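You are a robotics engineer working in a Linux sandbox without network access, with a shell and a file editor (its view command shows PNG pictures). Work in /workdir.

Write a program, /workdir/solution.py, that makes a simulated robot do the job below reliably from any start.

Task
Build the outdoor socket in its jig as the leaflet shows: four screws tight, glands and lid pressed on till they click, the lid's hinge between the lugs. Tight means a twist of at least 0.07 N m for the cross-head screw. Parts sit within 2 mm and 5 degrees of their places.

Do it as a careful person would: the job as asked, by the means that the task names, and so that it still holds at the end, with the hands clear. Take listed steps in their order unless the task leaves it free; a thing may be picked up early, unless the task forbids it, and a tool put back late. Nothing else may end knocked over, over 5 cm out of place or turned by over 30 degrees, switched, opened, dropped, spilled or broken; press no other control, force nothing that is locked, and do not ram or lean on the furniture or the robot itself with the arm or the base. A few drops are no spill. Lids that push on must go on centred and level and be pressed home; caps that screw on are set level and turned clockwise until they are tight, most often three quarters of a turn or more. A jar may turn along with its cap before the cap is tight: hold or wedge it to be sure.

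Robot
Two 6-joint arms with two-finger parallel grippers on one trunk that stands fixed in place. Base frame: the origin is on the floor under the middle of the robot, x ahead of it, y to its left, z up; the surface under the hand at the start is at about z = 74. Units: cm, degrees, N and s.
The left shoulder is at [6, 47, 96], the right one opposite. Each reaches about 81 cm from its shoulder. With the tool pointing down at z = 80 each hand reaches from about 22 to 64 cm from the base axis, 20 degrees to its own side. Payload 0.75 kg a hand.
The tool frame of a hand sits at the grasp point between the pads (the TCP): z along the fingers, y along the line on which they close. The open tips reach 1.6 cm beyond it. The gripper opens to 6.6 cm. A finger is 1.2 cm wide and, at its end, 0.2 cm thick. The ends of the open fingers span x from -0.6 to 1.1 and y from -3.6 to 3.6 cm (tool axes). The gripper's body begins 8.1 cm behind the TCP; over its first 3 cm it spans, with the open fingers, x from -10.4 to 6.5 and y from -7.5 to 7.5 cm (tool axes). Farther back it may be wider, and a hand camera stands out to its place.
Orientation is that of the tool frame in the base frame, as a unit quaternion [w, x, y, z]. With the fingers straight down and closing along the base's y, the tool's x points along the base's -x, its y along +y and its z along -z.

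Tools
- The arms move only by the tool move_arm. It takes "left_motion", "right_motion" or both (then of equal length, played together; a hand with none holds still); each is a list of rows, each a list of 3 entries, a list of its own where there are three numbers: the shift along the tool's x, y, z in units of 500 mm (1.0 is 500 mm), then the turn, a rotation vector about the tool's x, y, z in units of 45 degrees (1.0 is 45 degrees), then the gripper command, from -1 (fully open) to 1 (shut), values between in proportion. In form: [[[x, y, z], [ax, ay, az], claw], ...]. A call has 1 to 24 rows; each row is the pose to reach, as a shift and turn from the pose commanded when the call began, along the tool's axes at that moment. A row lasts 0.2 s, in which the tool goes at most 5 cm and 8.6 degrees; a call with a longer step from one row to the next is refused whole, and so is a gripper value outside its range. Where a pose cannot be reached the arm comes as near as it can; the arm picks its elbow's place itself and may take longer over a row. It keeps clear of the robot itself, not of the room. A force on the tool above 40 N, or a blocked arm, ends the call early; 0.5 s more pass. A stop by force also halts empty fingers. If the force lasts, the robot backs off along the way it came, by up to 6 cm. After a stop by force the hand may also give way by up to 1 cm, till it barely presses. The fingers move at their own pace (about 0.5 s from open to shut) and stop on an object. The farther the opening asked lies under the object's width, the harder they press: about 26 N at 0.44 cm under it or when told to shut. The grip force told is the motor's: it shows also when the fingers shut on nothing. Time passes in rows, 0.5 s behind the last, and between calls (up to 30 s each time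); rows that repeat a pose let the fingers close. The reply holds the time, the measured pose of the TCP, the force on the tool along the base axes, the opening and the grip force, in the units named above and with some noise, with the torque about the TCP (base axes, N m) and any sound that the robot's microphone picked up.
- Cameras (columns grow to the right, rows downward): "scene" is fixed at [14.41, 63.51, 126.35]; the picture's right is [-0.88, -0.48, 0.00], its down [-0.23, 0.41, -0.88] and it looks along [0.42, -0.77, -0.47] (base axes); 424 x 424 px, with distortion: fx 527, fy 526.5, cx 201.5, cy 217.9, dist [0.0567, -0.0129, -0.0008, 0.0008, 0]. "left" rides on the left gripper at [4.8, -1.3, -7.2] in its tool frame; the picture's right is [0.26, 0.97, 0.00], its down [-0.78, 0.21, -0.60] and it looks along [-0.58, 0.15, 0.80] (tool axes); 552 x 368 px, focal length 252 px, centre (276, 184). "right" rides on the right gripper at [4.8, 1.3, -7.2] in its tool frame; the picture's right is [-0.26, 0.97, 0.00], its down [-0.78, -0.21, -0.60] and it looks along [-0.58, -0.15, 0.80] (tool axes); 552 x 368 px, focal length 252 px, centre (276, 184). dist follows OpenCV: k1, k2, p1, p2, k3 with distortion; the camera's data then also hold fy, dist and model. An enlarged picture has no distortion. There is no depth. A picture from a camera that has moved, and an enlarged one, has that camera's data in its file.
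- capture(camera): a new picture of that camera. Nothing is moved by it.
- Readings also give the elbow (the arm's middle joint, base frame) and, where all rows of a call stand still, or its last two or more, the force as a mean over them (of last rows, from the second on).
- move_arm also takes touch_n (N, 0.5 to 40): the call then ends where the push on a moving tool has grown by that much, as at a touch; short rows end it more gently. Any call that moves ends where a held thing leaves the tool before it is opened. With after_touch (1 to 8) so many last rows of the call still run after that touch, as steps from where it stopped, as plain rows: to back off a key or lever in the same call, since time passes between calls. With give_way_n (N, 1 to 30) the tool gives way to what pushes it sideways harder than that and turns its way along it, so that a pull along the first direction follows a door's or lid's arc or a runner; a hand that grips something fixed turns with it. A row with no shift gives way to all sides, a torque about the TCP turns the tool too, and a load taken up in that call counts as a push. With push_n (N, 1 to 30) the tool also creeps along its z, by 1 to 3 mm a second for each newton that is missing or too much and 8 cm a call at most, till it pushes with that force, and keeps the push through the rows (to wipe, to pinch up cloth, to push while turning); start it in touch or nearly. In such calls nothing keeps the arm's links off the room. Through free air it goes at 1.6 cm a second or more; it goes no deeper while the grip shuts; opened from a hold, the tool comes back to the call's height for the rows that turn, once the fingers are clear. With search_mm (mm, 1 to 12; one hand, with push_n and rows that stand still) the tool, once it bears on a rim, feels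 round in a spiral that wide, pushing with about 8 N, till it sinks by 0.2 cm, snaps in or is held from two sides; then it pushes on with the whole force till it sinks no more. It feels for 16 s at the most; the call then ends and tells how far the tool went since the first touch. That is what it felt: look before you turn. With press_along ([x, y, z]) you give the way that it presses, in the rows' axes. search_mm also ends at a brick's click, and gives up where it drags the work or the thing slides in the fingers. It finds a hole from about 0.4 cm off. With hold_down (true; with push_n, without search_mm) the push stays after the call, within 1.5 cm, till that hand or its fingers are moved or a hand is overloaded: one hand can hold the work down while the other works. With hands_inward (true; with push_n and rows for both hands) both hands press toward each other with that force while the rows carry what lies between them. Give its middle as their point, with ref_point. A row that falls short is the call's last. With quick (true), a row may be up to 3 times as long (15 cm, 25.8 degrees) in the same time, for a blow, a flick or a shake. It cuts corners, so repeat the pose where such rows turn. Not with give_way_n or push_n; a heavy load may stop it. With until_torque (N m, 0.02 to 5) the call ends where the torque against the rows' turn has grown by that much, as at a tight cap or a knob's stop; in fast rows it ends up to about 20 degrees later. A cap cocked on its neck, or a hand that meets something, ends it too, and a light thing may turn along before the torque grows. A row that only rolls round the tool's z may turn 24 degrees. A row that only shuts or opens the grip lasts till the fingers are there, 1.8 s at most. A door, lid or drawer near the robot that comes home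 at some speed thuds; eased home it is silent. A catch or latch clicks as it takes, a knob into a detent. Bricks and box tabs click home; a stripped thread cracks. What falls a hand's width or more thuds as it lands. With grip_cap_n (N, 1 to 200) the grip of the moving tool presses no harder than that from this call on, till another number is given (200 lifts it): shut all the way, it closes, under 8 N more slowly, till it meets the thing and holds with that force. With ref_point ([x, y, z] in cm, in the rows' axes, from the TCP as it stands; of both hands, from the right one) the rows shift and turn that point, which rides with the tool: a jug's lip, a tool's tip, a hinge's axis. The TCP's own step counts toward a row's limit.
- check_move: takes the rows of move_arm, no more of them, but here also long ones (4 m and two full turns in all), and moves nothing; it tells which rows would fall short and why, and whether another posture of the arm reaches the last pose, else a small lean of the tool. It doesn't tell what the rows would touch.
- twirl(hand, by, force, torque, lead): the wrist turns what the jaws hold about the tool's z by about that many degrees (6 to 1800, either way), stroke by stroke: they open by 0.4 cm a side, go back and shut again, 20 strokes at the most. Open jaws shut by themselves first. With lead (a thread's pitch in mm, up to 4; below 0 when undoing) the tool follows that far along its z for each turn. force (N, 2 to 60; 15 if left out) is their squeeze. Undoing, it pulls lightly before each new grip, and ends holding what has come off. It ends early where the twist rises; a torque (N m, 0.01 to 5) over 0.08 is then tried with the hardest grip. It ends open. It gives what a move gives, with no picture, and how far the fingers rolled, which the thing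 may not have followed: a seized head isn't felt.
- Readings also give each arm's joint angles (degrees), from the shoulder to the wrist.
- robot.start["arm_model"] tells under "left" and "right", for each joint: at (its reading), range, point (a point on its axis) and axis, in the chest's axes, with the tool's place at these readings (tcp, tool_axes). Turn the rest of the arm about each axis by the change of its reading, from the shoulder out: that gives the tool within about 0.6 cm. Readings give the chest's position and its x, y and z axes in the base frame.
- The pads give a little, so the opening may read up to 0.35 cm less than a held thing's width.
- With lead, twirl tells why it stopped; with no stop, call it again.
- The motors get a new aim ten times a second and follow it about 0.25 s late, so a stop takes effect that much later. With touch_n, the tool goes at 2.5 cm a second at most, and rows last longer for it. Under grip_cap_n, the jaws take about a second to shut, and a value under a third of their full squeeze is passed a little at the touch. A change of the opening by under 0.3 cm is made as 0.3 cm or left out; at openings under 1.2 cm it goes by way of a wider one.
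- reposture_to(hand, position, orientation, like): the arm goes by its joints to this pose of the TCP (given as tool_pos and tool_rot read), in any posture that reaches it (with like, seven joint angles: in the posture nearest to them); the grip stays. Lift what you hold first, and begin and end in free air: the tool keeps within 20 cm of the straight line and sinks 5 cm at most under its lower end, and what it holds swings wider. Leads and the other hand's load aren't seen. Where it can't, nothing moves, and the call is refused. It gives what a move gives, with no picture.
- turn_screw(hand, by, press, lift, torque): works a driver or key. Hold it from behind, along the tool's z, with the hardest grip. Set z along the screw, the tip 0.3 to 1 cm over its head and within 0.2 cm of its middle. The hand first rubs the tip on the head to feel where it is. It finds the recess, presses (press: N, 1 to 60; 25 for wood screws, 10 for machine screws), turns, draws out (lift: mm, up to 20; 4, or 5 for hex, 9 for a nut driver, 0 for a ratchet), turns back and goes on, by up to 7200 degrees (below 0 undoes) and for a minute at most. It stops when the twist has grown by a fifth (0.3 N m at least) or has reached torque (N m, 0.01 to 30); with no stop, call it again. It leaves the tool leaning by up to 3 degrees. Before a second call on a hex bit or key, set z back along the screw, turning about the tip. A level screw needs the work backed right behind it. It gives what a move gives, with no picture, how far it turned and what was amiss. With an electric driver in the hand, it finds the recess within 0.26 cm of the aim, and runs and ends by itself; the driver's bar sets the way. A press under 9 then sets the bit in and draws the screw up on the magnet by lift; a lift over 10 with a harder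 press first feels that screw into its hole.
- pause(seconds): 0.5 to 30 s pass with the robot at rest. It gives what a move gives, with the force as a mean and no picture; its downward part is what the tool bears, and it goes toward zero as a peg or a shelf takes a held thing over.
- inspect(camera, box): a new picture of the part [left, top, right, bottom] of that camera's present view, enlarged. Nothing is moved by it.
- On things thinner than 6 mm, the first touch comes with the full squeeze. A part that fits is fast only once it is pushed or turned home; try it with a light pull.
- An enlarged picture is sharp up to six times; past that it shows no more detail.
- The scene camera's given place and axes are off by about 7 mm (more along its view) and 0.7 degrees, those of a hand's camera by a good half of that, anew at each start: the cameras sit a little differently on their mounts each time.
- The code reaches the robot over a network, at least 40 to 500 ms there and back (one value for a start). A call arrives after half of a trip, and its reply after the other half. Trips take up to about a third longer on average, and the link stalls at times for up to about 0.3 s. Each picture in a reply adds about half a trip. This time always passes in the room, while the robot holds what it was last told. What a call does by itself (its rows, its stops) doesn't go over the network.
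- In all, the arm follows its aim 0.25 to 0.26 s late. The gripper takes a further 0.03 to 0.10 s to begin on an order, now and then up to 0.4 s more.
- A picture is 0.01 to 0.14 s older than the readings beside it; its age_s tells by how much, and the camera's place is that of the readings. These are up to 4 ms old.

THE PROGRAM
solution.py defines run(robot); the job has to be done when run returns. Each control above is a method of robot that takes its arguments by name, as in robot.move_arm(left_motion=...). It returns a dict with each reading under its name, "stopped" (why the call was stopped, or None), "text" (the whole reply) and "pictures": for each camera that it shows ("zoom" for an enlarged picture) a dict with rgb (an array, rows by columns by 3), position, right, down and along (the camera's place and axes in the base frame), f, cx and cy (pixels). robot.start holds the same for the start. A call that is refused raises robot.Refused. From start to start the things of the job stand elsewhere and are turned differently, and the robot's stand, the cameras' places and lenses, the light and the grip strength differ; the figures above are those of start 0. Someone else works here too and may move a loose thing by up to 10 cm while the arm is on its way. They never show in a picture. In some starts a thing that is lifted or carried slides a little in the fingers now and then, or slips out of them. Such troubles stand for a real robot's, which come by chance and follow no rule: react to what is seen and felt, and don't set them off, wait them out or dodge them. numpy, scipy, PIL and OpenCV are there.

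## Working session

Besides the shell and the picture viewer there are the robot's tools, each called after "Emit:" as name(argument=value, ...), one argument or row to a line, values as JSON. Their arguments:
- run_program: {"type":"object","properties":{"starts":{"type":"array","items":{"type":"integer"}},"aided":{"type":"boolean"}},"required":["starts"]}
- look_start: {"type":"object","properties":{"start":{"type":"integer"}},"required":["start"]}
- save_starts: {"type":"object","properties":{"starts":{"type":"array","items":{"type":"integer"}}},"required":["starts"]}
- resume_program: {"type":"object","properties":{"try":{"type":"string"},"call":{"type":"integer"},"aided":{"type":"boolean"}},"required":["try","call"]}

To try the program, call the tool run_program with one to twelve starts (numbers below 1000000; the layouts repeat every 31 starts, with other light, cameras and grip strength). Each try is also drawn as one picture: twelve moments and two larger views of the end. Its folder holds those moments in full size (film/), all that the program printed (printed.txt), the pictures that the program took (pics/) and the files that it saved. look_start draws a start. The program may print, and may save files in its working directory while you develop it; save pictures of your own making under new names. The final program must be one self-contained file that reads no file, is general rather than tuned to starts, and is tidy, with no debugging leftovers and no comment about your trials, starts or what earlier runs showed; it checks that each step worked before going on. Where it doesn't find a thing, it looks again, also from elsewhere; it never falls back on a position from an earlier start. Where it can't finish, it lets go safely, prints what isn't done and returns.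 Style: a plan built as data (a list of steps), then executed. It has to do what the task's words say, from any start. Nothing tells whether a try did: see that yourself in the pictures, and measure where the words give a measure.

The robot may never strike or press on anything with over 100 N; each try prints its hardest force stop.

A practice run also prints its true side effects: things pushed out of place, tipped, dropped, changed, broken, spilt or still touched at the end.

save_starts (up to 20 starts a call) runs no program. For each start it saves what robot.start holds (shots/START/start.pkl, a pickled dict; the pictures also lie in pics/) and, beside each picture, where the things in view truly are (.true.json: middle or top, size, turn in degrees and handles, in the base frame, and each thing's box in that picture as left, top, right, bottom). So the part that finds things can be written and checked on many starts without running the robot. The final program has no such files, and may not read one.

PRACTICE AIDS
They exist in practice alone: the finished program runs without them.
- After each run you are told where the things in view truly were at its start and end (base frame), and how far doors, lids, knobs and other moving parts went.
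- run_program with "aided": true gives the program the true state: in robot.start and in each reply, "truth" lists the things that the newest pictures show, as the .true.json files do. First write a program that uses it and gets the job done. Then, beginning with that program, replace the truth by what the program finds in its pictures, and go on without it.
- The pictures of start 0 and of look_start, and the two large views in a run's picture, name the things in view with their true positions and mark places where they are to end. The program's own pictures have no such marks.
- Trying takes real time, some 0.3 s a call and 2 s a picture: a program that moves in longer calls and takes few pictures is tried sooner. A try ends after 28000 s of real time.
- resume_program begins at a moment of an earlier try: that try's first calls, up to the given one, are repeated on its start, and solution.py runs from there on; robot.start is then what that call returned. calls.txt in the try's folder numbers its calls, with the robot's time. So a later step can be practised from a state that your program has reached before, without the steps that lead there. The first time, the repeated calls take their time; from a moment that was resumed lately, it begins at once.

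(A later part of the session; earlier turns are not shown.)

```bash
cd /workdir; cat src/60_cell.py src/70_eyes.py
```

```text
# ---------------------------------------------------------------- the bench

class Thing:
    """Something on the bench.  `height` is that of its origin where it is first found.

    It looks the same again after a turn by `period`; 0 stands for any turn.
    """

    def __init__(self, name, shape, height, colour=None, period=360):
        self.name, self.shape, self.height = name, shape, height
        self.colour, self.period, self.look = colour, period, shape
        self.radius = norm(shape.points - shape.centre, axis=1).max()
        self.T = None
        self.fixed, self.pad = False, 0.0
        self.holds = []
        spots = np.vstack([np.linspace(s.a, s.b, 9).reshape(-1, 3) for s in shape.solids])
        self.spots = spots[np.unique((spots / min(1.5, self.radius / 2)).round(), axis=0, return_index=True)[1]]

    @property
    def middle(self):
        return apply(self.T, self.shape.centre)

    def hold(self, pairs):
        """Notes the things that come with this one, each with its place; it is known by their looks too."""
        self.holds = pairs
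        self.look = Shape(self.shape.solids + [s.moved(place) for t, place in pairs for s in t.shape.solids],
                          self.shape.marks + [m.moved(place) for t, place in pairs for m in t.shape.marks])

    def put(self, T):
        """Notes where the thing lies, and with it all that comes with it."""
        self.T = T
        for thing, place in self.holds:
            thing.T = None if T is None else T @ place


class Grip:
    """A way to hold a part: the fingers' ends meet it `ahead` of its axis at height z.

    The fingers come with `opening`.  At the seat they let go with `loose`, from `drop` above it.
    """

    def __init__(self, width, opening, z, heading, lean, flipped, ahead, cost):
        R = pointing(heading, lean) @ rot(Z * 180 * flipped)
        self.T = pose(rot(Z * heading) @ (ahead, 0, z) - R @ TIP, R)
        self.width, self.opening, self.lean, self.flipped = width, opening, lean, flipped
        self.loose, self.drop = opening, 0.0
        self.cost = cost + lean / 60 + 0.12 * ahead


def grips(width, opening, z, headings, leans, aheads=(0,), plain=0.0):
    """All of these grips.  `plain` is the cost of a hand whose camera is on the robot's side."""
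    return [Grip(width, opening, z, heading, lean, flipped, ahead, (not flipped) * plain)
            for heading in headings for lean in leans for flipped in (True, False) for ahead in aheads
            if ahead <= lean / 10]


def past(solids, ways):
    """The grips whose fingers keep off these solids of the part while they shut."""
    shape = Shape(solids)
    return [g for g in ways if all(shape.distance(apply(g.T, hand_cloud(opening, 1)[:, :3])).min() > 0.3
                                   for opening in (g.width, (g.width + g.opening) / 2, g.opening))]


class Part(Thing):
    """A part of the socket.  `seat` is its place in the jig; it comes there along its axis from `lift` away."""

    def __init__(self, name, shape, height, colour, period, seat, lift, ways, squeeze=200, gap=0.15):
        super().__init__(name, shape, height, colour, period)
        self.seat, self.lift, self.grips, self.squeeze, self.gap = seat, lift, ways, squeeze, gap
        self.round = shape is GLAND

    def alike(self, T):
        """The poses that are as good as T."""
        return [T @ turned(Z * a) for a in np.arange(0, 360, 7.5 if self.round else self.period)]

    def ease(self, play, drops=(0.0,)):
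        """Has the fingers open by no more than `play` at the seat, and stop where they still keep off the box."""
        for grip in self.grips:
            grip.loose = grip.width + play
            cloud = apply(grip.T, hand_cloud(grip.loose, 1)[:, :3])
            grip.drop = next((d for d in drops if BOX.distance(apply(self.seat, cloud + Z * d)).min() > 0.12), drops[-1])


@functools.lru_cache(maxsize=32)
def hand_cloud(opening, sign):
    """Balls (x, y, z, radius) that cover the gripper, in the tool's frame."""
    balls = []
    for back in np.r_[0:4.6:0.3, 5, 5.8, 7]:
        xs = np.linspace(max(-0.11 - 0.36 * back, -2.8), 0.86 + 0.205 * back + 0.8 * (back > 4.6), 3)
        ys = np.linspace(min(0.1 * back, 0.6), min(0.23 + 0.432 * back, 2.7), 2 + (back > 1.5))
        balls += [(x, s * (opening / 2 + y), 1.6 - back, 0) for x in xs for s in (-1, 1) for y in ys]
    balls += [(x, y, z, 0.8) for x in (-1.6, 2.4) for y in np.linspace(-7, 7, 11) for z in (-7.4, -8.8)]
    balls += [(x, y, z, 1.0) for x, z in ((-6, -8.9), (-7.9, -8.9), (-9.7, -8.9), (-10.6, -10.6), (-10, -12.8), (-7, -12.8))
              for y in (-2, 0, 2)]
    balls += [(-1, 0, z, 4.2) for z in (-11.5, -14.5, -17.5, -20)] + [(5, 1.3 * sign, -7.7, 2.0)]
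    return np.array(balls)


class Bench:
    """The two arms among the things, and how they get about without touching any."""

    def __init__(self, robot):
        self.robot = robot
        self.left, self.right = self.arms = Arm(robot, 'left'), Arm(robot, 'right')
        leans, sides = (0, 8, 15, 22, 29, 36, 44, 52), (0, 90, 180, 270)
        around = range(0, 360, 10)
        self.jig = Thing('jig', JIG, PLATE, 'dark', 90)
        self.stand = Thing('stand', STAND, TABLE + 1.3, 'brown')
        self.driver = Thing('electric driver', DRIVER, TABLE + 0.6, 'blue')
        self.driver.pad = 0.3
        self.block = Thing('tool block', BLOCK, TABLE + 7)
        self.rest = Thing('gasket rest', REST, TABLE + 1.3)
        self.box = Part('box', BOX, TABLE, 'white', 180, np.eye(4), 7.2,
                        grips(6.0, OPEN, 3.9, sides, leans, (0, 0.8), 0.6))
        self.strip = Part('terminal strip', STRIP, TABLE, 'white', 180, pose(Z * 0.3), 6.5,
                          grips(1.6, 2.8, 1.0, (0, 180), leans, (0, 0.7, 1.1)) + grips(3.4, 4.6, 0.6, (90, 270), leans), gap=0.1)
        self.glands = [Part(side + ' gland', GLAND, TABLE + 1.3, 'white', 60, pose((0, 3 * s, GLAND_HEIGHT), rot(X * -90 * s)),
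                            2.2, grips(2.23, 3.0, 0.88, (0,), (30, 37, 44, 51, 58, 64)), gap=0.05) for side, s in (('right', -1), ('left', 1))]
        self.gasket = Part('gasket', GASKET, TABLE + 1.3, 'dark', 90, pose(Z * BOX_HEIGHT), 2.5,
                           grips(6.0, OPEN, 0.1, sides, leans, plain=0.3), 8)
        self.insert = Part('insert', INSERT, TABLE + 2.9, 'blue', 360, pose(Z * (BOX_HEIGHT + 0.2)), 4.8,
                           past(INSERT.solids[3:], grips(4.62, 5.8, 0.75, around, leans, plain=0.3)))
        self.lid = Part('lid', LID, TABLE, 'blue', 360, pose(Z * (BOX_HEIGHT + 0.7)), 3.0,
                        past(LID.solids[1:], grips(5.3, OPEN, 0.35, around, leans, plain=0.3)), gap=0.0)
        self.strip.ease(0.25, np.arange(0, 4, 0.1))
        for gland in self.glands:
            gland.ease(0.35)
        self.screws = [Thing('screw %d' % (k + 1), SCREW, TABLE + 2.2, None, 0) for k in range(4)]
        self.stand.hold([(t, pose(p)) for t, p in zip(self.glands + self.screws, GLAND_PLACES + SCREW_PLACES)])
        self.driver.hold([(self.block, pose(Z * 6.4))])
        self.gasket.hold([(self.rest, np.eye(4))])
        self.things = [self.jig, self.stand, self.driver, self.box, self.insert, self.lid, self.gasket, self.strip,
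                       *self.glands, *self.screws, self.block, self.rest]

    def other(self, arm):
        return self.left if arm is self.right else self.right

    def placed(self, *but):
        """The things that are known to lie somewhere."""
        return [t for t in self.things if t.T is not None and t not in but and all(t is not arm.held for arm in self.arms)]

    @staticmethod
    def balls(arm, q, opening, carried=True):
        T = arm.tool(q)
        elbow, wrist = arm.links(q)[1][2:4] + arm.shift
        cloud = hand_cloud(round(opening, 1), arm.sign)
        parts = [np.c_[apply(T, cloud[:, :3]), cloud[:, 3]], np.c_[np.linspace(wrist, elbow, 7)[1:], np.full(6, 4.5)]]
        if carried and arm.held:
            parts.append(np.c_[apply(T @ arm.grip, arm.held.spots), np.full(len(arm.held.spots), 0.3)])
        return np.vstack(parts)

    @staticmethod
    def room(balls, obstacles, tips=True):
        """The least gap between the balls and the table, the back of the bench or an obstacle."""
        P, r = balls[:, :3], balls[:, 3]
        low = P[:, 2] - TABLE - r + (not tips) * (r == 0) * 5
        gap = min(low.min(), (BACK + 0.3 * (P[:, 2] - TABLE) - P[:, 0] - r).min(), 5.0)
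        for thing in obstacles:
            near = norm(P - thing.middle, axis=1) < thing.radius + thing.pad + r + max(gap, 0)
            if near.any():
                gap = min(gap, (thing.shape.distance(apply(inv(thing.T), P[near])) - r[near]).min() - thing.pad)
        return gap

    def clear(self, arm, path, margin):
        """Whether the arm keeps its distance from everything along a path; less of it at both ends."""
        obstacles = self.placed()
        other = self.other(arm)
        theirs = cKDTree(self.balls(other, other.q, other.width)[:, :3])

        def gap(q):
            balls = self.balls(arm, q, arm.width)
            return min(self.room(balls, obstacles), (theirs.query(balls[::4, :3])[0] - balls[::4, 3]).min() - 6)

        ends = [(q, gap(q)) for q in (path[0], path[-1])]
        for q in path[1:-1:3] + path[2:-1:3] + path[3:-1:3]:
            if gap(q) < min([margin] + [g - 0.25 + 0.08 * np.abs(q - end).max() for end, g in ends]):
                return False
        return True

    def exits(self, arm, q):
        """Postures a short straight way off this one, first those that have most room on the way."""
        T, obstacles, found = arm.tool(q), self.placed(), []
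        for way in [-T[:3, 2], *unit(np.array([w for w in itertools.product((0, -1, 1), (0, -1, 1), (1, 0)) if any(w)]))]:
            stops = [arm.solve(pose(way * d) @ T, q) for d in (0.6, 1.2, 2.5, 4)]
            if all(p is not None and np.abs(p - q).max() < 45 for p in stops):
                gaps = [min(self.room(self.balls(arm, p, arm.width), obstacles), 2.5) for p in stops]
                found.append((np.dot(gaps, (4, 2, 1, 1)) + 0.3 * way[2], stops[-1]))
        return [p for _, p in sorted(found, key=lambda f: -f[0])] or [q]

    def routes(self, arm, goal):
        """Ways to a posture, the plainest first: each is a list of postures to pass."""
        def raised(q, reach):
            T = arm.tool(q)
            inward = unit((arm.shoulder - T[:3, 3]) * (1, 1, 0))
            return arm.solve(pose((Z * draw.uniform(0, 1) + inward * draw.uniform(0, 0.7)) * reach) @ T, q)

        yield [goal]
        ends, draw = [self.exits(arm, q) for q in (arm.q, goal)], np.random.default_rng(0)
        yield [ends[0][0], ends[1][0], goal]
        for k in range(400):
            first, last = (exits[min(draw.geometric(0.5), len(exits)) - 1] for exits in ends)
            middle = [raised(q, min(4 + k / 3, 22)) for q in (first, last)]
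            if k > 50 and k % 2:
                via = (first + last) / 2 + draw.normal(size=6) * (15, 15, 15, 35, 25, 35) - (0, 18, 0, 0, 0, 0)
                middle.insert(1, np.clip(via, JOINT_LOW + 5, JOINT_HIGH - 5))
            yield [first, *middle, last, goal]

    def travel(self, arm, T, margin=2.0):
        """Takes the hand to a pose or a posture through free air."""
        goal = arm.solve(T) if T.ndim == 2 else T
        if goal is None:
            raise Trouble('the %s arm does not reach where it should' % arm.side)
        other = self.other(arm)
        if norm(other.T[:3, 3] - arm.tool(goal)[:3, 3]) < 32 and not other.held:
            self.park(other)
        refusals = 0
        for route in self.routes(arm, goal):
            if any(q is None for q in route):
                continue
            path = [arm.q]
            for q in route:
                count = int(np.abs((q - path[-1]) * (1, 1, 0.7, 0.4, 0.4, 0.3)).max() / 1.6) + 1
                path += list(np.linspace(path[-1], q, count + 1)[1:])
            if not self.clear(arm, path, margin):
                continue
            if not arm.allowed(path[:0:-len(path) // 20 - 1][::-1]):
                refusals += 1
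                if refusals > 8:
                    break
                continue
            stopped = arm.follow(path[1:2] + path[2:-3:2] + path[max(len(path) - 3, 2):], rest=2)
            if stopped:
                raise Trouble('the %s arm was stopped on its way: %s' % (arm.side, stopped))
            return
        raise Trouble('there is no free way for the %s arm' % arm.side)

    def park(self, arm):
        T = pose((28, -30 * arm.sign, 106), pointing(20 * arm.sign, 5))
        if norm(arm.off(T)) > 4:
            self.travel(arm, T)

# ---------------------------------------------------------------- looking

# Where a hand goes to look over the bench: side, TCP, heading and lean.
LOOKOUTS = [('right', (33, -12, 105), 0, 0), ('right', (36, -27, 106), 0, 0), ('left', (33, 12, 105), 0, 0),
            ('left', (38, 25, 104), 0, 0), ('right', (42, -8, 103), 10, 8), ('left', (46, 12, 103), -10, 8),
            ('right', (26, -14, 106), 0, -10), ('left', (25, 20, 106), 0, -10), ('left', (34, 4, 102), -30, 10),
            ('right', (34, -4, 102), 35, 10), ('right', (32, -24, 105), -25, 5), ('left', (34, 26, 104), 25, 5)]
SURE = 0.62      # share of its outline that a thing must show


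def colour_masks(rgb, table):
    """Which pixels are blue, white, dark or brown beside the table's wood."""
    c = np.log(rgb + 8)
    c -= np.median(c[table], 0)
    cool, light, green = c[..., 2] - c[..., 0], c[..., 1], c[..., 2] - c[..., 1]
    blue = (cool > 1.0) & (green > 0.55)
    return {'blue': blue, 'white': (cool > 0.22) & (light > -0.55) & ~blue,
            'dark': (cool > 0) & (light < -0.55) & ~blue,
            'brown': (light < -0.5) & (c[..., 0] - light > 0.03) & (cool < 0.45)}


class Eyes(Bench):
    """Finds the things in the pictures of the hands' cameras."""

    def __init__(self, robot):
        super().__init__(robot)
        for arm in self.arms:
            arm.lens = Picture(robot.start['pictures'][arm.side])
            arm.camera = inv(arm.reading) @ arm.lens.T
            self.calibrate(arm, arm.lens)

    @staticmethod
    def calibrate(arm, pic):
        """Finds how the camera sits on the hand from the outline of the fingers."""
        fit = refine(pic, make_fingers(arm.width), inv(arm.camera), prior=spread(0.6, 1.0, 0.8, 1.0),
                     widths=(12, 8, 4, 2, 1, 0.8), spacing=2)
        if fit.score > 0.5:
            arm.camera = inv(fit.T)

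    def snap(self, arm, points=None, margin=0.5):
        """A new picture, enlarged on these points."""
        box = np.r_[0, 0, arm.lens.size]
        if points is not None:
            C = apply(inv(arm.T @ arm.camera), points)
            u = np.clip(arm.lens.pixels(C), 0, arm.lens.size)
            half = (u.max(0) - u.min(0)) / 2 + margin * arm.lens.f / max(C[:, 2].mean(), 3)
            half = np.clip((half / arm.lens.size).max(), 1 / 12, 0.5) * arm.lens.size
            middle = np.clip((u.max(0) + u.min(0)) / 2, half, arm.lens.size - half)
            box = np.r_[middle - half, middle + half]
        return Picture(self.robot.inspect(camera=arm.side, box=[int(round(v)) for v in box])['pictures']['zoom'])

    def around(self, arm, thing, T):
        """The shapes that may hide a thing at T or lie behind it, in the camera's frame."""
        view = inv(arm.T @ arm.camera)
        shapes = [(make_fingers(round(arm.width, 2)), inv(arm.camera))]
        sight = apply(view @ T, thing.shape.centre)
        things = [(t, t.T) for t in self.placed(*(t for t, _ in thing.holds))]
        for t, place in things + [(a.held, a.T @ a.grip) for a in self.arms if a.held]:
            centre = apply(view @ place, t.shape.centre)
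            spans = np.degrees(t.radius / norm(centre) + thing.radius / norm(sight))
            if t is not thing and angle_between(centre, sight) < 1.2 * spans:
                shapes.append((t.shape, view @ place))
        return shapes

    def match(self, arm, pic, thing, guesses, reach, prior):
        """The pose within `reach` of one of the guesses that suits the picture best, in the camera's frame."""
        view = inv(arm.T @ arm.camera)
        scale = pic.f / max(apply(view @ guesses[0], thing.shape.centre)[2], 3)
        grain = float(np.clip(0.03 * thing.radius * scale, 1, 6))
        fine = max(0.028 * scale, 1.2)
        others = self.around(arm, thing, guesses[0])
        starts = [(view @ T, view @ T) for T in guesses]
        width = max(0.6 * reach * scale, 2)
        if width > 2.5 * grain or len(guesses) > 3:
            starts = sweep(pic, thing.look, [T for T, _ in starts], reach * scale, others, grain, keep=3)
            width = 2.2 * grain
        widths = np.geomspace(width, max(0.6 * grain, 1), 3)
        fits = [(refine(pic, thing.look, T, others, prior, mean, widths), mean) for T, mean in starts]
        if not fits:
            return Fit(view @ guesses[0])
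        best, mean = max(fits, key=lambda f: f[0].score * f[0].count / (f[0].count + 15))
        best = refine(pic, thing.look, best.T, others, prior, mean, (max(0.35 * grain, fine), fine), spacing=3)
        if len(guesses) > 1 and best.score > 0.4:
            quarters = [best.T @ turned(Z * a) for a in range(0, thing.period, 90)]
            best = max([refine(pic, thing.look, T, others, prior, T, (2 * fine, fine), 3) for T in quarters],
                       key=lambda f: f.evidence, default=best)
        whole = pic.pixels(apply(best.T, thing.spots))
        hidden = cast(others, pic.rays(whole))[0] < apply(best.T, thing.shape.centre)[2] - thing.radius
        best.shown = np.mean(pic.holds(whole) & ~hidden)
        return best

    @staticmethod
    def anchor(arm, thing, fit, height=None):
        """Corrects the hand's pose by a thing that lies level at a known height, and a loose thing's pose by it."""
        seen = arm.T @ arm.camera @ fit.T
        arm.sighted = arm.q
        if thing.fixed:
            error = thing.T[:3, :3] @ seen[:3, :3].T
            arm.tilt = (error if thing.period else swing(seen[:3, 2], thing.T[:3, 2])) @ arm.tilt
            arm.shift += thing.T[:3, 3] - (arm.T @ arm.camera @ fit.T)[:3, 3]
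        else:
            arm.tilt = swing(seen[:3, 2], Z) @ arm.tilt
            arm.shift[2] += (thing.T[2, 3] if height is None else height) - (arm.T @ arm.camera @ fit.T)[2, 3]
            thing.put(levelled(arm.T @ arm.camera @ fit.T))

    def locate(self, arm, thing, slack=0.0, turn=0.0, sure=SURE):
        """Looks at a thing that should lie within `slack` cm and `turn` degrees of where it is thought to."""
        cm, degrees = arm.doubt()
        reach = 2 * cm + slack + np.radians(degrees) * norm(thing.middle - arm.T[:3, 3])
        pic = self.snap(arm, apply(thing.T, thing.look.points), reach + 0.2)
        yaws = np.arange(-(turn // 8), turn // 8 + 1) * 8 if thing.period else [0]
        prior = spread(reach / 2, reach / 2, degrees, degrees + turn / 2)
        fit = self.match(arm, pic, thing, [thing.T @ turned(Z * a) for a in yaws], reach, prior)
        found = fit.score > sure and fit.count > 40
        if found:
            self.anchor(arm, thing, fit)
        return found

    def regard(self, arm, slack=0.1, turn=1.0):
        """Looks how the part lies in the fingers."""
        thing = arm.held
        for reach, degrees in ((2 * slack, turn), (0.8, 10)):
            T = arm.T @ arm.grip
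            pic = self.snap(arm, apply(T, thing.shape.points), reach + 0.2)
            fit = self.match(arm, pic, thing, [T], reach, spread(reach / 2, reach / 2, degrees, degrees))
            if fit.score > SURE - 0.1 and fit.count > 40:
                arm.grip = arm.camera @ fit.T
                return True
        return False

    def spots(self, arm, pic, thing):
        """Places on the bench where the picture has a patch of the thing's colour and size."""
        view, cell = inv(arm.T @ arm.camera), 0.5
        grid = np.stack(np.meshgrid(np.arange(20, BACK, cell), np.arange(-44, 44, cell), indexing='ij'), -1)

        def pixels(z):
            return pic.pixels(apply(view, np.dstack([grid, np.full(grid.shape[:2], z)])))

        rays = pic.rays(np.mgrid[2:pic.size[1]:4, 2:pic.size[0]:4].reshape(2, -1).T[:, ::-1])
        hidden = cast([(make_fingers(round(arm.width, 2)), inv(arm.camera))] +
                      [(t.shape, view @ t.T) for t in self.placed(thing) if t.colour], rays)[2] >= 0
        hidden = cv2.dilate(hidden.reshape((pic.size[1] + 1) // 4, -1).astype(np.uint8), np.ones((3, 3)))
        hidden = cv2.resize(hidden, tuple(pic.size), interpolation=cv2.INTER_NEAREST) > 0
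        u = pixels(TABLE)
        u = u[pic.holds(u)].astype(int)
        u = u[~hidden[u[:, 1], u[:, 0]]]
        if len(u) < 50:
            return []
        mask = colour_masks(pic.smooth, (u[:, 1], u[:, 0]))[thing.colour] & ~hidden
        body = thing.shape.solids[0].points
        u = pixels(thing.height + body[:, 2].mean()).astype(np.float32)
        top = cv2.remap(mask.astype(np.float32), u[..., 0], u[..., 1], cv2.INTER_LINEAR)
        size = np.sqrt(np.prod(np.ptp(body[:, :2], axis=0))) / cell
        top = cv2.morphologyEx(top, cv2.MORPH_CLOSE, np.ones((int(min(size, 10)) | 1,) * 2), borderValue=0)
        patch = cv2.GaussianBlur(top, (0, 0), 0.35 * size) - 0.8 * cv2.GaussianBlur(top, (0, 0), 0.9 * size)
        found = []
        while len(found) < 5 and patch.max() > 0.09:
            place = grid[np.unravel_index(patch.argmax(), patch.shape)]
            patch[norm(grid - place, axis=2) < max(size * cell, 3)] = 0
            found.append(flat(*place, thing.height))
        return found

    @staticmethod
    def spun(thing, T, step):
        """The pose T turned about its own axis in all the ways that look different."""
        return [T @ turned(Z * a) for a in np.arange(0, thing.period or 1, step)]

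    def likely(self, arm, pic, thing):
        """Poses at which a wide picture may show the thing, the best first."""
        fits = [self.match(arm, pic, thing, self.spun(thing, T, 12), 1 + 0.4 * thing.radius, spread(3, 1.5, 3, 10))
                for T in self.spots(arm, pic, thing)]
        fits = sorted((f for f in fits if f.shown > 0.6 and f.score > 0.4), key=lambda f: -f.score)
        return [arm.T @ arm.camera @ f.T for f in fits[:2]]

    def discover(self, arm, pic, thing):
        """Looks for a thing in a wide picture, and makes sure of it in an enlarged one."""
        for T in self.likely(arm, pic, thing):
            close = self.snap(arm, apply(T, thing.shape.points), 1.2)
            fit = self.match(arm, close, thing, self.spun(thing, T, 10), 1.0, spread(3, 3, 1 + arm.doubt()[1], 10))
            seen = arm.T @ arm.camera @ fit.T
            upright = angle_between(seen[:3, 2], Z) < 10 and abs(seen[2, 3] - thing.height) < 3.5
            if fit.score > SURE and fit.shown > 0.6 and upright:
                self.anchor(arm, thing, fit, thing.height)
                return True
        return False

    def search(self, things, lookouts=LOOKOUTS):
        """Looks over the bench from one place after another till all of these things are found."""
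        for side, position, heading, lean in lookouts:
            if all(t.T is not None for t in things):
                return
            arm = getattr(self, side)
            self.travel(arm, pose(position, pointing(heading, lean)))
            pic = self.snap(arm)
            if self.jig.fixed and self.in_view(arm, self.jig):
                self.locate(arm, self.jig, sure=0.55)
            for thing in things:
                if thing.T is None and self.discover(arm, pic, thing) and thing is self.jig:
                    self.square_up(arm)
        lost = [t.name for t in things if t.T is None]
        if lost:
            raise Trouble('could not find the ' + ', the '.join(lost))

    def square_up(self, arm):
        """Takes the jig, which is bolted square to the bench, as the measure of all directions."""
        turn = rot(Z * -wrap(yaw_of(self.jig.T), 90))
        arm.tilt = turn @ arm.tilt
        self.jig.T = pose(arm.T[:3, 3] + turn @ (self.jig.T - arm.T)[:3, 3])
        self.jig.fixed = True

    @staticmethod
    def in_view(arm, thing):
        C = apply(inv(arm.T @ arm.camera), thing.middle)
        return C[2] > 5 and arm.lens.holds(arm.lens.pixels(C), 0)
```

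```bash
cd /workdir; cat src/80_hands.py src/85_job.py dev/tail.py dev/lib.py dev/e4.py dev/mk.py dev/v.py
```

```text
# ---------------------------------------------------------------- picking up and setting down

RELAYS = [(x, y) for x in (29, 32, 35, 38, 41, 44) for y in range(-18, 19, 3)]


class Hands(Eyes):
    """Picks parts up, and passes them from hand to hand or from grip to grip by way of the table."""

    def risk(self, arm, part, grip, T, obstacles, seated=False):
        """How awkward it is for an arm to hold a part at T, coming down its axis; inf if it cannot."""
        drop, lift, opening = (grip.drop, part.lift, grip.loose) if seated else (0, 3.0, grip.opening)
        q = arm.solve(T @ pose(Z * drop) @ grip.T, np.array([0, 0, 0, 0, 60, 0]), spare=2)
        above = None if q is None else arm.solve(T @ pose(Z * lift) @ grip.T, q, spare=2)
        if above is None or np.abs(above - q).max() > 45:
            return np.inf
        balls = np.vstack([self.balls(arm, p, opening, False) for p in (q, above)])
        tips, body = (self.room(balls[which], obstacles, False) for which in (balls[:, 3] == 0, balls[:, 3] > 0))
        if tips < part.gap or body < 0:
            return np.inf
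        cramp = min(np.min(np.minimum(p - JOINT_LOW, JOINT_HIGH - p) / (1, 1, 2, 2, 1, 2)) for p in (q, above))
        straight = min(abs(q[4]), abs(above[4]))
        near = 0.3 / (min(tips, 2) - part.gap + 0.2) + 1 / (min(body, 2.5) + 0.3) - 0.35
        return near + 3 / min(cramp, 15) + max(20 - straight, 0) / 10 + 2 * drop ** 2

    def choices(self, part, poses, seated=False):
        """Each (risk, arm, grip, pose) with which the part can be held in one of these poses, the best first."""
        obstacles = self.placed(part)
        found = [(self.risk(arm, part, grip, T, obstacles, seated) + grip.cost / 2, arm, grip, T)
                 for arm in self.arms for T in poses for grip in part.grips]
        return sorted((f for f in found if f[0] < np.inf), key=lambda f: f[0])

    def relays(self, part):
        """Free places on the table that both hands reach."""
        def space(place):
            ball = np.array([[*place, TABLE + 5, 0]])
            return min([6.0] + [t.shape.distance(apply(inv(t.T), ball[:, :3] - Z * h))[0] - part.radius
                                for t in self.placed(part) for h in (4.5, 2)])

        def rank(place):
            far = max(norm(arm.shoulder[:2] - place) for arm in self.arms)
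            return max(far - 56, 0) + 2 * (6 - space(place)) + 0.05 * norm(part.T[:2, 3] - place)

        best = []
        for place in sorted(RELAYS, key=rank):
            if space(place) > 1.5 and all(norm(np.subtract(place, p)) > 5 for p in best):
                best.append(place)
        return [flat(*place, TABLE - part.shape.low[2]) for place in best[:4]]

    def plan(self, part):
        """The next move with a part: the arm, the grip, the pose to bring it to, and whether that is its seat."""
        seats = part.alike(self.jig.T @ part.seat)
        if not part.round:
            seats = seats[:1]
        firsts = self.choices(part, part.alike(part.T))
        lasts = self.choices(part, seats, True)
        if not firsts or not lasts:
            raise Trouble('no grip will do for the ' + part.name)
        ends = {}
        for risk, arm, grip, T in lasts:
            ends.setdefault((arm, grip), (risk, T))
        plans = [(risk + ends[arm, grip][0], arm, grip, T, ends[arm, grip][1], True)
                 for risk, arm, grip, T in firsts if (arm, grip) in ends]
        best = min(plans, key=lambda p: p[0], default=(np.inf,))
        starts = {}
        for risk, arm, grip, T in firsts:
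            starts.setdefault((arm, grip), (risk, T))
        obstacles = self.placed(part)

        def cheapest(options, poses, bound):
            """The best of these ways to hold the part that also works in one of the poses."""
            found = (bound,)
            for (arm, grip), (risk, T) in options.items():
                for place in poses if risk + grip.cost / 2 + 0.35 < found[0] else ():
                    total = risk + grip.cost / 2 + self.risk(arm, part, grip, place, obstacles)
                    if total < found[0]:
                        found = (total, arm, grip, T, place)
            return found

        for place in self.relays(part):
            for yaw in np.arange(0, 1 if part.round else part.period, 15):
                poses = part.alike(place @ turned(Z * yaw))[::2 if part.round else 1]
                onward = cheapest(ends, poses, best[0] - firsts[0][0] - 0.5)
                there = cheapest(starts, poses, best[0] - onward[0] - 0.2) if len(onward) > 1 else ()
                if len(there) > 1:
                    best = (there[0] + onward[0] + 0.2, *there[1:], False)
        if len(best) == 1:
            raise Trouble('there is no way to bring the %s to its place' % part.name)
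        _, arm, grip, start, goal, last = best
        grip = copy.copy(grip)
        grip.T = inv(part.T) @ start @ grip.T
        return arm, grip, goal @ inv(start) @ part.T, last

    def pick(self, arm, part, grip):
        """Takes hold of a part and lifts it.  Gives False if it lies elsewhere than was thought."""
        def above(height):
            return part.T @ grip.T @ pose(-Z * height / math.cos(math.radians(grip.lean)))

        depth = part.shape.high[2] - apply(grip.T, TIP)[2]
        before = part.T
        hover = above(depth + 2.5)
        arm.jaws(grip.opening)
        self.travel(arm, hover if arm.solve(hover) is not None else pose(Z * 3) @ part.T @ grip.T)
        if any(held is part for held, _ in self.stand.holds) and not self.locate(arm, self.stand, 1.0, 8):
            self.stand.put(None)
            return False
        if not self.locate(arm, part, 1.0, 8):
            part.put(None)
            return False
        moved = untwist(inv(before) @ part.T)
        if norm(moved[:3]) > 2.5 or abs(moved[5]) > 20 or self.risk(arm, part, grip, part.T, self.placed(part)) == np.inf:
            return False
        for _ in range(4):
            arm.go(above(depth + 0.6), rest=2)
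            if not self.locate(arm, part, 0.1):
                return False
            if norm(arm.off(above(depth + 0.6))) < 0.3:
                break
        arm.settle(part.T @ grip.T, (part.T @ grip.T)[:3, 2], within=0.15, depth=0.1, tries=8)
        arm.jaws(0, part.squeeze)
        if abs(arm.width - grip.width + 0.1) > 0.4:
            arm.jaws(grip.opening)
            arm.go(above(depth + 2))
            return False
        arm.held, arm.grip, arm.grasped = part, inv(arm.T) @ part.T, arm.width
        arm.grip[1, 3] = 0
        for thing in self.things:
            thing.hold([h for h in thing.holds if thing is not part and h[0] is not part])
        arm.go(pose(Z * 3) @ arm.T, step=0.6, rest=2)
        self.regard(arm, 0.15, 2)
        return True

    def release(self, arm, opening):
        part, arm.held = arm.held, None
        part.T = arm.T @ arm.grip
        arm.jaws(opening)
        return part

    def set_down(self, arm, grip, T):
        """Sets the held part on the table."""
        part = arm.held
        self.travel(arm, pose(Z * 3) @ T @ inv(arm.grip))
        self.regard(arm)
        tool, foot = T @ inv(arm.grip), apply(arm.grip, Z * part.shape.low[2])
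        arm.go(pose(Z * 1.0) @ tool, step=0.5)
        arm.feel(tool, -Z, 1.2, foot)
        arm.push([np.zeros(3)])
        self.release(arm, grip.opening)
        arm.shift[2] += T[2, 3] - part.T[2, 3]
        part.T, part.height = levelled(part.T, T[2, 3]), T[2, 3]
        arm.go(pose(Z * 3.5) @ arm.T, rest=2)
        if not self.locate(arm, part, 0.5, 8):
            part.put(None)

    def fetch(self, part):
        """Gets a part into a hand that can seat it.  Gives that arm, the grip and the seat."""
        for _ in range(8):
            self.search([self.stand if any(held is part for held, _ in self.stand.holds) else part])
            arm, grip, goal, last = self.plan(part)
            if not self.pick(arm, part, grip):
                continue
            if last:
                return arm, grip, goal
            self.set_down(arm, grip, goal)
        raise Trouble('could not get hold of the ' + part.name)

# ---------------------------------------------------------------- the job

class Job(Hands):
    """The steps of the leaflet."""

    def survey(self):
        self.search(self.things[:8])

    def sight_jig(self, arm, tool):
        """Corrects the hand's pose by the jig, from a place near `tool` where the held part hides little of it."""
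        def merit(T):
            q = arm.solve(T, goal, spare=1)
            if q is None or self.room(self.balls(arm, q, arm.width), self.placed()) < 1.5:
                return -np.inf
            view = inv(T @ arm.camera)
            points = apply(view @ self.jig.T, self.jig.spots)
            shapes = [(make_fingers(round(arm.width, 2)), inv(arm.camera)), (arm.held.shape, inv(arm.camera) @ arm.grip)]
            shown = arm.lens.holds(arm.lens.pixels(points)) & (cast(shapes, points)[2] < 0)
            return min(shown.mean(), 0.6) - 0.006 * arm.apart(q, goal)

        goal = arm.line(tool, q=arm.solve(tool))[-1]
        views = [pose((x, y, z)) @ tool for x in (-8, -4, -2, 0, 2, 4) for y in (-8, -4, 0, 4, 8) for z in (0, 3)]
        for T in sorted(views, key=merit, reverse=True)[:3]:
            self.travel(arm, T)
            if self.locate(arm, self.jig, sure=0.55):
                return
        raise Trouble('the jig does not show')

    def line_up(self, arm, seat, height, reference, within=0.08):
        """Brings the held part to rest on the axis of its seat, that far from it."""
        part, way = arm.held, -seat[:3, 2]
        for attempt in range(6):
            self.regard(arm)
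            if not self.locate(arm, reference, sure=0.45):
                raise Trouble('the %s does not show' % reference.name)
            T, point = seat @ pose(Z * height) @ inv(arm.grip), apply(arm.grip, Z * part.shape.low[2])
            off = arm.off(T, point)
            print('  line up', off.round(2), rotvec(arm.T @ inv(T)).round(1))  # DEV
            if arm.near(T, way, point, within * (1.2 + attempt / 4), 0.25) and norm(rotvec(arm.T @ inv(T))) < 1.2:
                return T, point
            arm.settle(T, way, point, within * (1 + attempt / 4))
        raise Trouble('the %s cannot be lined up' % part.name)

    def bring(self, part):
        """Fetches a part and holds it before its seat."""
        arm, grip, seat = self.fetch(part)
        tool = seat @ pose(Z * part.lift) @ inv(arm.grip)
        self.sight_jig(arm, tool)
        self.travel(arm, tool)
        return arm, grip, seat

    def leave(self, arm, grip, seat, away=4.0):
        """Lets go of a part at its seat and backs off."""
        part = self.release(arm, grip.loose)
        part.T, part.fixed = seat, True
        arm.go(pose(seat[:3, 2] * away) @ arm.T, step=0.6, rest=2)
        arm.jaws(OPEN)

    def misfit(self, arm, part, reference):
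        """How far a part is seen to lie from its seat: shift and turn in its own axes.  None if it does not show."""
        if not self.locate(arm, reference, sure=0.45):
            return None
        pic = self.snap(arm, apply(part.T, part.shape.points), 1.0)
        fit = self.match(arm, pic, part, [part.T], 0.6, spread(0.3, 0.3, 4, 4))
        return untwist(inv(part.T) @ arm.T @ arm.camera @ fit.T) if fit.score > 0.45 else None

    def press_home(self, arm, way, point, forces):
        """Pushes ever harder till there is a click."""
        T = arm.T
        for force in forces:
            arm.push([way * force * k for k in (0.7, 0.85, 1)], point, T)
            print('   press', force, arm.off(T, point).round(2), arm.force.round(1))  # DEV
            if 'snap' in arm.heard:
                break
        arm.push([way * force * k for k in (0.6, 0.3, 0)], point, arm.T)
        return 'snap' in arm.heard

    def seat_box(self):
        arm, grip, seat = self.bring(self.box)
        _, point = self.line_up(arm, seat, 5.9, self.jig, 0.1)
        arm.feel(seat @ inv(arm.grip), -Z, 0.4, point, force=5, step=0.4)
        self.leave(arm, grip, seat)
        print(self.misfit(arm, self.box, self.jig))
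        self.jig.hold([(self.box, inv(self.jig.T) @ seat)])

    def seat_strip(self):
        arm, grip, seat = self.bring(self.strip)
        self.line_up(arm, seat, 4.0, self.jig, 0.15)
        self.line_up(arm, seat, grip.drop, self.jig, 0.045)
        self.leave(arm, grip, seat, 5.0)
        print(self.misfit(arm, self.strip, self.box))

    def seat_gland(self, gland):
        arm, grip, seat = self.bring(gland)
        _, point = self.line_up(arm, seat, 1.2, self.jig, 0.06)
        way, arm.heard = -seat[:3, 2], ''
        arm.feel(seat @ inv(arm.grip), way, 0.3, point, force=5)
        print(self.press_home(arm, way, point, (10, 14, 18, 22, 26)))
        self.leave(arm, grip, seat, gland.lift)
        print(self.misfit(arm, gland, self.jig))

    def seat_flat(self, part, height):
        arm, grip, seat = self.bring(part)
        _, point = self.line_up(arm, seat, height, self.jig, 0.08)
        arm.feel(seat @ inv(arm.grip), -Z, 0.3, point, force=4, step=0.3)
        self.leave(arm, grip, seat)
        print(self.misfit(arm, part, self.jig))

# ================================================================ DEV
import pickle, base64, zlib
np.set_printoptions(suppress=True, linewidth=200, precision=2)
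class Counted:
    def __init__(s, robot, n=0):
        s._r, s.n, s.pics, s.truth, s.clock = robot, n, 0, None, 0
        s.start = robot.start
    def __getattr__(s, k):
        f = getattr(s._r, k)
        if k == 'Refused': return f
        def g(**a):
            s.n += 1
            r = f(**a)
            if k == 'inspect': s.pics += 1
            s.truth = r.get('truth', s.truth); s.clock = r.get('clock', s.clock)
            if k == 'check_move' and 'short' in r['text']: print('  [%d] CHECK' % s.n, r['text'][:400])
            if r.get('stopped'): print('  [%d] STOPPED' % s.n, r['stopped'])
            for l in r['text'].split('\n'):
                if any(w in l.lower() for w in ('sound', 'snap', 'click', 'thud', 'crack', 'heard', 'microphone')): print('  [%d] ' % s.n, l[:200])
            return r
        return g
LOG = []
_match = Eyes.match
def _m(self, arm, pic, thing, guesses, reach, prior):
    fit = _match(self, arm, pic, thing, guesses, reach, prior)
    if pic.f > arm.lens.f * 1.001 or len(guesses) < 4:
        W = arm.T @ arm.camera @ fit.T; g = min(guesses, key=lambda g: norm(rotvec(inv(g) @ W)))
        print('  [%d p%d] %s sees %s %.2f n%d reach %.1f d' % (self.robot.n, self.robot.pics, arm.side[0], thing.name, fit.score, fit.count, reach), (W - g)[:3, 3], rotvec(W @ inv(g)).round(1))
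        names = {id(t.shape): t.name for t in self.things}
        LOG.append(dict(n=self.robot.n, p=self.robot.pics, side=arm.side, name=thing.name, holds=[(h.name, T) for h, T in thing.holds], T=fit.T, score=fit.score, guesses=guesses, reach=reach, prior=prior,
                        others=[(names.get(id(s), round(arm.width, 2)), T) for s, T in self.around(arm, thing, guesses[0])],
                        cam=arm.T @ arm.camera, camera=arm.camera, q=arm.q, truth=self.robot.truth, shift=arm.shift.copy(), tilt=arm.tilt))
    return fit
Eyes.match = _m
def traced(cls, name, show):
    f = getattr(cls, name)
    def g(self, *a, **k):
        r = f(self, *a, **k); print('[%d] %s' % (self.robot.n, name), show(self, r, *a, **k)); return r
    setattr(cls, name, g)
traced(Hands, 'plan', lambda s, r, p: (p.name, r[0].side, r[1].lean, 'F' if r[1].flipped else 'n', r[2][:2, 3], round(yaw_of(r[2])), (r[2] @ r[1].T)[:3, 2], r[3]))
traced(Hands, 'pick', lambda s, r, arm, p, g: (r, arm.width, None if not r else untwist(g.T @ arm.grip)))
traced(Arm, 'settle', lambda s, r, T, *a, **k: (s.off(T), rotvec(s.T @ inv(T))))
SET = []
_follow = Arm.follow
def _f(self, path, learn=0.6, rest=1, **o):
    sag, q0 = self.sag.copy(), self.q
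    r = _follow(self, path, learn, rest, **o)
    if learn == 0.7: SET.append(dict(n=self.robot.n, side=self.side, path=path[-5:], q0=q0, q=self.q, sag=sag, way=self.way, off=self.off(self.tool(path[-1])), held=self.held and self.held.name))
    return r
Arm.follow = _f
def dump(b):
    idx = lambda t: None if t is None else b.things.index(t)
    return dict(n=b.robot.n, pics=b.robot.pics, start={k: v for k, v in b.robot.start.items()},
                arms=[{k: (idx(v) if k == 'held' else v) for k, v in a.__dict__.items() if k not in ('robot', 'lens')} for a in b.arms],
                things=[dict({k: v for k, v in t.__dict__.items() if k in ('T', 'fixed', 'height', 'done')}, holds=[(idx(h), T) for h, T in t.holds]) for t in b.things],
                extra=getattr(b, 'extra', None))
def mark(b, name):
    d = dump(b); st = d['start'] = {k: v for k, v in d['start'].items() if k != 'truth'}
    st['pictures'] = {k: {kk: (vv[:1, :1] * 0 if kk == 'rgb' else vv) for kk, vv in v.items()} for k, v in st['pictures'].items()}
    pickle.dump(d, open('at_%s.pkl' % name, 'wb')); print('MARK', name, 'call', b.robot.n, 'clock', b.robot.clock)
def begin(cls, robot, state):
    if state is None: return cls(Counted(robot))
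    d = pickle.loads(zlib.decompress(base64.b64decode(state)))
    r = Counted(robot, d['n']); r.start = d['start']
    for v in r.start['pictures'].values(): v['rgb'] = np.zeros((368, 552, 3), np.uint8)
    b = cls(r); b.extra = d['extra']
    for a, s in zip(b.arms, d['arms']):
        a.__dict__.update(s); a.held = None if s['held'] is None else b.things[s['held']]
    for t, s in zip(b.things, d['things']):
        t.__dict__.update(s); t.hold([(b.things[i], T) for i, T in s['holds']])
    return b
def tru(b, name):
    for t in b.robot.truth or []:
        if name in t['name']: print('  TRUTH', t['name'], t['centre'], 'yaw', wrap(t.get('yaw', 0) + 90), 'tilt', t.get('tilt'))
def run(robot):
    b = begin(Job, robot, STATE)
    try: experiment(b)
    except Trouble as e: print('TROUBLE', e)
    finally:
        pickle.dump(LOG, open('log.pkl', 'wb')); pickle.dump(SET, open('set.pkl', 'wb')); mark(b, 'end')
def again(f, *a, n=3):
    for k in range(n):
        try: return f(*a)
        except Slipped as e: print('SLIP', e)
    raise Trouble('slips')
import glob,sys
sys.path.insert(0,'/workdir/dev')
from u import save,mont,load,truth
import pickle,json,time
import os
for _f in sorted(glob.glob('/workdir/src/*.py')):
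    if os.path.basename(_f)<os.environ.get('UPTO','89'): exec(compile(open(_f).read(),_f,'exec'))
np.set_printoptions(suppress=True,linewidth=200,precision=3)
def picfile(run,i):
    f=glob.glob(f'/workdir/runs/{run:03d}_*/pics/{i:03d}_*.png')[0]
    d=json.load(open(f[:-3]+'json')); d['rgb']=cv2.imread(f)[...,::-1].copy(); return Picture(d)
def draw(pic,items,k=2,crop=True,gain=1.0):
    im=cv2.resize(np.clip(pic.rgb*float(gain),0,255).astype(np.uint8),None,fx=k,fy=k,interpolation=cv2.INTER_CUBIC); us=[]
    for i,(sh,T) in enumerate(items):
        o=Outline(pic,sh,T,[x for j,x in enumerate(items) if j!=i],3.0)
        if not len(o.P): continue
        u,n,off,w=o.search(pic,T,3); g=(w*np.exp(-.5*(off/1.)**2)).max(1)
        if i==0: us=u
        for p,q,sg in zip(u,g,o.signed):
            c=((0,255,0) if sg else (0,255,255)) if q>.3 else ((255,0,0) if sg else (255,0,255))
            x,y=np.round((p+.5)*k-.5).astype(int); im[max(y,0):y+2,max(x,0):x+2]=c
    if crop and len(us):
        a=np.maximum((us.min(0)-15)*k,0).astype(int); b=((us.max(0)+15)*k).astype(int); im=im[a[1]:b[1],a[0]:b[0]]
    return im
def tune(make,par,free,obs,iters=6,widths=(3,1.5,1),step=0.01,verbose=True,prior=None):
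    "obs: list of [pic,T,others]; refines poses and the shape's parameters together"
    for it in range(iters):
        wd=widths[min(it*len(widths)//iters,len(widths)-1)]
        sh=make(**par); H=np.eye(len(free))/0.3**2; b=np.zeros(len(free))
        shp=[make(**{**par,k:par[k]+step}) for k in free]; sc=[]
        from scipy.spatial import cKDTree
        for ob in obs:
            pic=ob[0]; f=refine(pic,sh,ob[1],ob[2],widths=(wd,),prior=prior); ob[1]=T=f.T; sc.append(f.score)
            o=Outline(pic,sh,T,ob[2],2.0); u,n,off,w=o.search(pic,T,int(2.5*wd+2))
            near=w*np.exp(-.5*(off/wd)**2); tot=near.sum(1); r=(near*off).sum(1)/np.maximum(tot,1e-9); W=tot/(tot+.25)
            J=o.slopes(pic,T,np.zeros(3)); K=[]
            for s2 in shp:
                o2=Outline(pic,s2,T,ob[2],2.0); u2,n2=o2.project(pic,T)
                dd,ii=cKDTree(np.c_[u2,n2*6]).query(np.c_[u,n*6])
                K.append(np.where(dd<2.5,np.sum((u2[ii]-u)*unit(n+n2[ii]),1)/step,0))
            K=np.array(K).T; A=(J.T*W)@J+(np.eye(6)*1e-3 if prior is None else prior); B=(J.T*W)@K; Ai=inv(A)
            H+=(K.T*W)@K-B.T@Ai@B; b+=(K.T*W)@r-B.T@Ai@((J.T*W)@r)
        d=np.linalg.solve(H,b)
        for k,x in zip(free,d): par[k]+=float(np.clip(x,-.15,.15))
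    if verbose: print({k:round(v,3) for k,v in par.items()},'\n sd',np.sqrt(np.diag(inv(H))),'\n scores',np.round(sc,2))
    return par
def rectify(pic,T,o,a,b,ra,rb,ppc=40,gain=1.,grid=1.):
    "plane o+a*s+b*t in the frame T (camera frame); s to the right, t upward"
    s=np.arange(ra[0],ra[1],1/ppc); t=np.arange(rb[1],rb[0],-1/ppc); S,Tt=np.meshgrid(s,t)
    u=pic.pixels(apply(T,np.array(o)+S[...,None]*np.array(a)+Tt[...,None]*np.array(b))).astype(np.float32)
    im=np.clip(cv2.remap(pic.rgb,u[...,0],u[...,1],cv2.INTER_CUBIC)*float(gain),0,255).astype(np.uint8)
    for x in np.arange(np.ceil(ra[0]/grid)*grid,ra[1],grid):
        i=int(round((x-ra[0])*ppc)); im[::4,min(i,im.shape[1]-1)]=(255,0,0) if abs(x)<1e-6 else (0,255,0); cv2.putText(im,f'{x:g}',(i+1,10),0,.35,(255,255,0))
    for y in np.arange(np.ceil(rb[0]/grid)*grid,rb[1],grid):
        j=int(round((rb[1]-y)*ppc)); im[min(j,im.shape[0]-1),::4]=(255,0,0) if abs(y)<1e-6 else (0,255,0); cv2.putText(im,f'{y:g}',(0,j-1),0,.35,(255,255,0))
    return im
def rundir(run): return glob.glob(f'/workdir/runs/{run}*')[0]
def zoom(run,p):
    f=[f for f in sorted(glob.glob(rundir(run)+'/pics/*_zoom.png'),key=lambda f:int(f.split('/')[-1].split('_')[0])) if '/000_' not in f]
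    n=pickle.load(open(rundir(run)+'/at_end.pkl','rb')).get('pics') or max(log(run))
    f=f[len(f)-n+p-1]
    d=json.load(open(f[:-3]+'json')); d['rgb']=cv2.imread(f)[...,::-1].copy(); return Picture(d)
SH={'jig':'JIG','stand':'STAND','electric driver':'DRIVER','box':'BOX','insert':'INSERT','lid':'LID','gasket':'GASKET','terminal strip':'STRIP','right gland':'GLAND','left gland':'GLAND','tool block':'BLOCK','gasket rest':'REST'}
def shape_of(n): return make_fingers(n) if not isinstance(n,str) else SCREW if 'screw' in n else globals()[SH[n]]
def log(run): return {e['p']:e for e in pickle.load(open(rundir(run)+'/log.pkl','rb'))}
def ob(run,p):
    e=log(run)[p]; return [zoom(run,p),e['T'],[(shape_of(n),T) for n,T in e['others']]]
class Rb: pass
def bench(run,markname='end',cls=None):
    d=pickle.load(open(rundir(run)+'/at_%s.pkl'%markname,'rb')); r=Rb(); r.start=d['start']; r.n=0
    for v in r.start['pictures'].values(): v['rgb']=np.zeros((368,552,3),np.uint8)
    b=(cls or Job)(r)
    for a,s in zip(b.arms,d['arms']):
        a.__dict__.update(s); a.held=None if s['held'] is None else b.things[s['held']]
    for t,s in zip(b.things,d['things']):
        t.__dict__.update(s); t.hold([(b.things[i],T) for i,T in s['holds']])
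    return b
def stand_at(b,e):
    arm=getattr(b,e['side']); arm.shift,arm.tilt,arm.q,arm.camera=e['shift'].copy(),e['tilt'],e['q'],e['camera']
    T=e['cam']@inv(e['camera']); arm.reading=pose(T[:3,3]-arm.shift,arm.tilt.T@T[:3,:3]); return arm

def look_of(e):
    sh=shape_of(e['name']); H=e.get('holds',[])
    return Shape(sh.solids+[s.moved(T) for n,T in H for s in shape_of(n).solids],sh.marks+[s.moved(T) for n,T in H for s in shape_of(n).marks])
def why(b,part,poses,seated,arms=None,show=25):
    rows=[]
    for arm in arms or b.arms:
      for T in poses:
        for g in part.grips:
            drop,lift,op=(g.drop,part.lift,g.loose) if seated else (0,3.,g.opening)
            q=arm.solve(T@pose(Z*drop)@g.T,np.array([0,0,0,0,60,0]),spare=2)
            if q is None: continue
            ab=arm.solve(T@pose(Z*lift)@g.T,q,spare=2)
            B=b.balls(arm,q,op,False); gaps={t.name:round(float(b.room(B,[t],False)),2) for t in b.placed(part)}; gaps['table']=round(float(b.room(B,[],False)),2)
            k=min(gaps,key=gaps.get)
            if gaps[k]>=gaps['table']: k='table/back'
            rows.append((min(gaps.values()),arm.side[0],g.lean,'F' if g.flipped else 'n',(T@g.T)[:3,2].round(2),(T@g.T)[:3,1].round(2),k,q.round(0),None if ab is None else round(np.abs(ab-q).max())))
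    for r in sorted(rows,key=lambda r:-r[0])[:show]: print(*r)
def experiment(b):
    again(b.seat_gland,b.glands[1]); tru(b,'gland'); mark(b,'gland1')
    again(b.seat_flat,b.gasket,1.0); tru(b,'gasket'); mark(b,'gasket')
    b.jig.hold(b.jig.holds+[(b.gasket,inv(b.jig.T)@b.gasket.T)])
    again(b.seat_flat,b.insert,3.5); tru(b,'insert'); mark(b,'insert')
# usage: mk.py experiment.py [RUN_START mark]
import sys,glob,base64,zlib,pickle
s=''.join(open(f).read() for f in sorted(glob.glob('/workdir/src/[1-8]*.py')))+open('/workdir/dev/tail.py').read()+open(sys.argv[1]).read()
st=None
if len(sys.argv)>2:
    f=glob.glob('/workdir/runs/%s*/at_%s.pkl'%(sys.argv[2],sys.argv[3]))[0]; raw=open(f,'rb').read(); st=base64.b64encode(zlib.compress(raw)).decode(); print(f,'call',pickle.loads(raw)['n'])
open('/workdir/solution.py','w').write(s+'\nSTATE=%r\n'%st)
compile(open('/workdir/solution.py').read(),'s','exec')
# usage: v.py RUN ncol scale p.. (suffix r = raw)
import sys; sys.path.insert(0,'/workdir/dev')
from lib import *
run=sys.argv[1]; L=log(run); ims=[]; k=float(sys.argv[3])
for a in sys.argv[4:]:
    p=int(a.rstrip('r')); pic=zoom(run,p)
    if a.endswith('r') or p not in L: im=pic.rgb.copy()
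    else:
        o=ob(run,p); sh=look_of(L[p])
        im=pic.rgb.copy(); O=Outline(pic,sh,o[1],o[2],4.0)
        if len(O.P):
            u,n,off,w=O.search(pic,o[1],3); g=(w*np.exp(-.5*(off/1.2)**2)).max(1)
            for q,v,sg in zip(u,g,O.signed):
                x,y=np.round(q).astype(int); im[max(y,0):y+2,max(x,0):x+2]=((0,255,0) if sg else (0,255,255)) if v>.3 else ((255,0,0) if sg else (255,0,255))
    if k!=1: im=cv2.resize(im,None,fx=k,fy=k,interpolation=cv2.INTER_AREA if k<1 else cv2.INTER_CUBIC)
    cv2.putText(im,a,(2,12),0,.45,(255,255,0),1); ims.append(im)
save('/tmp/a.png',mont(ims,int(sys.argv[2])))
```

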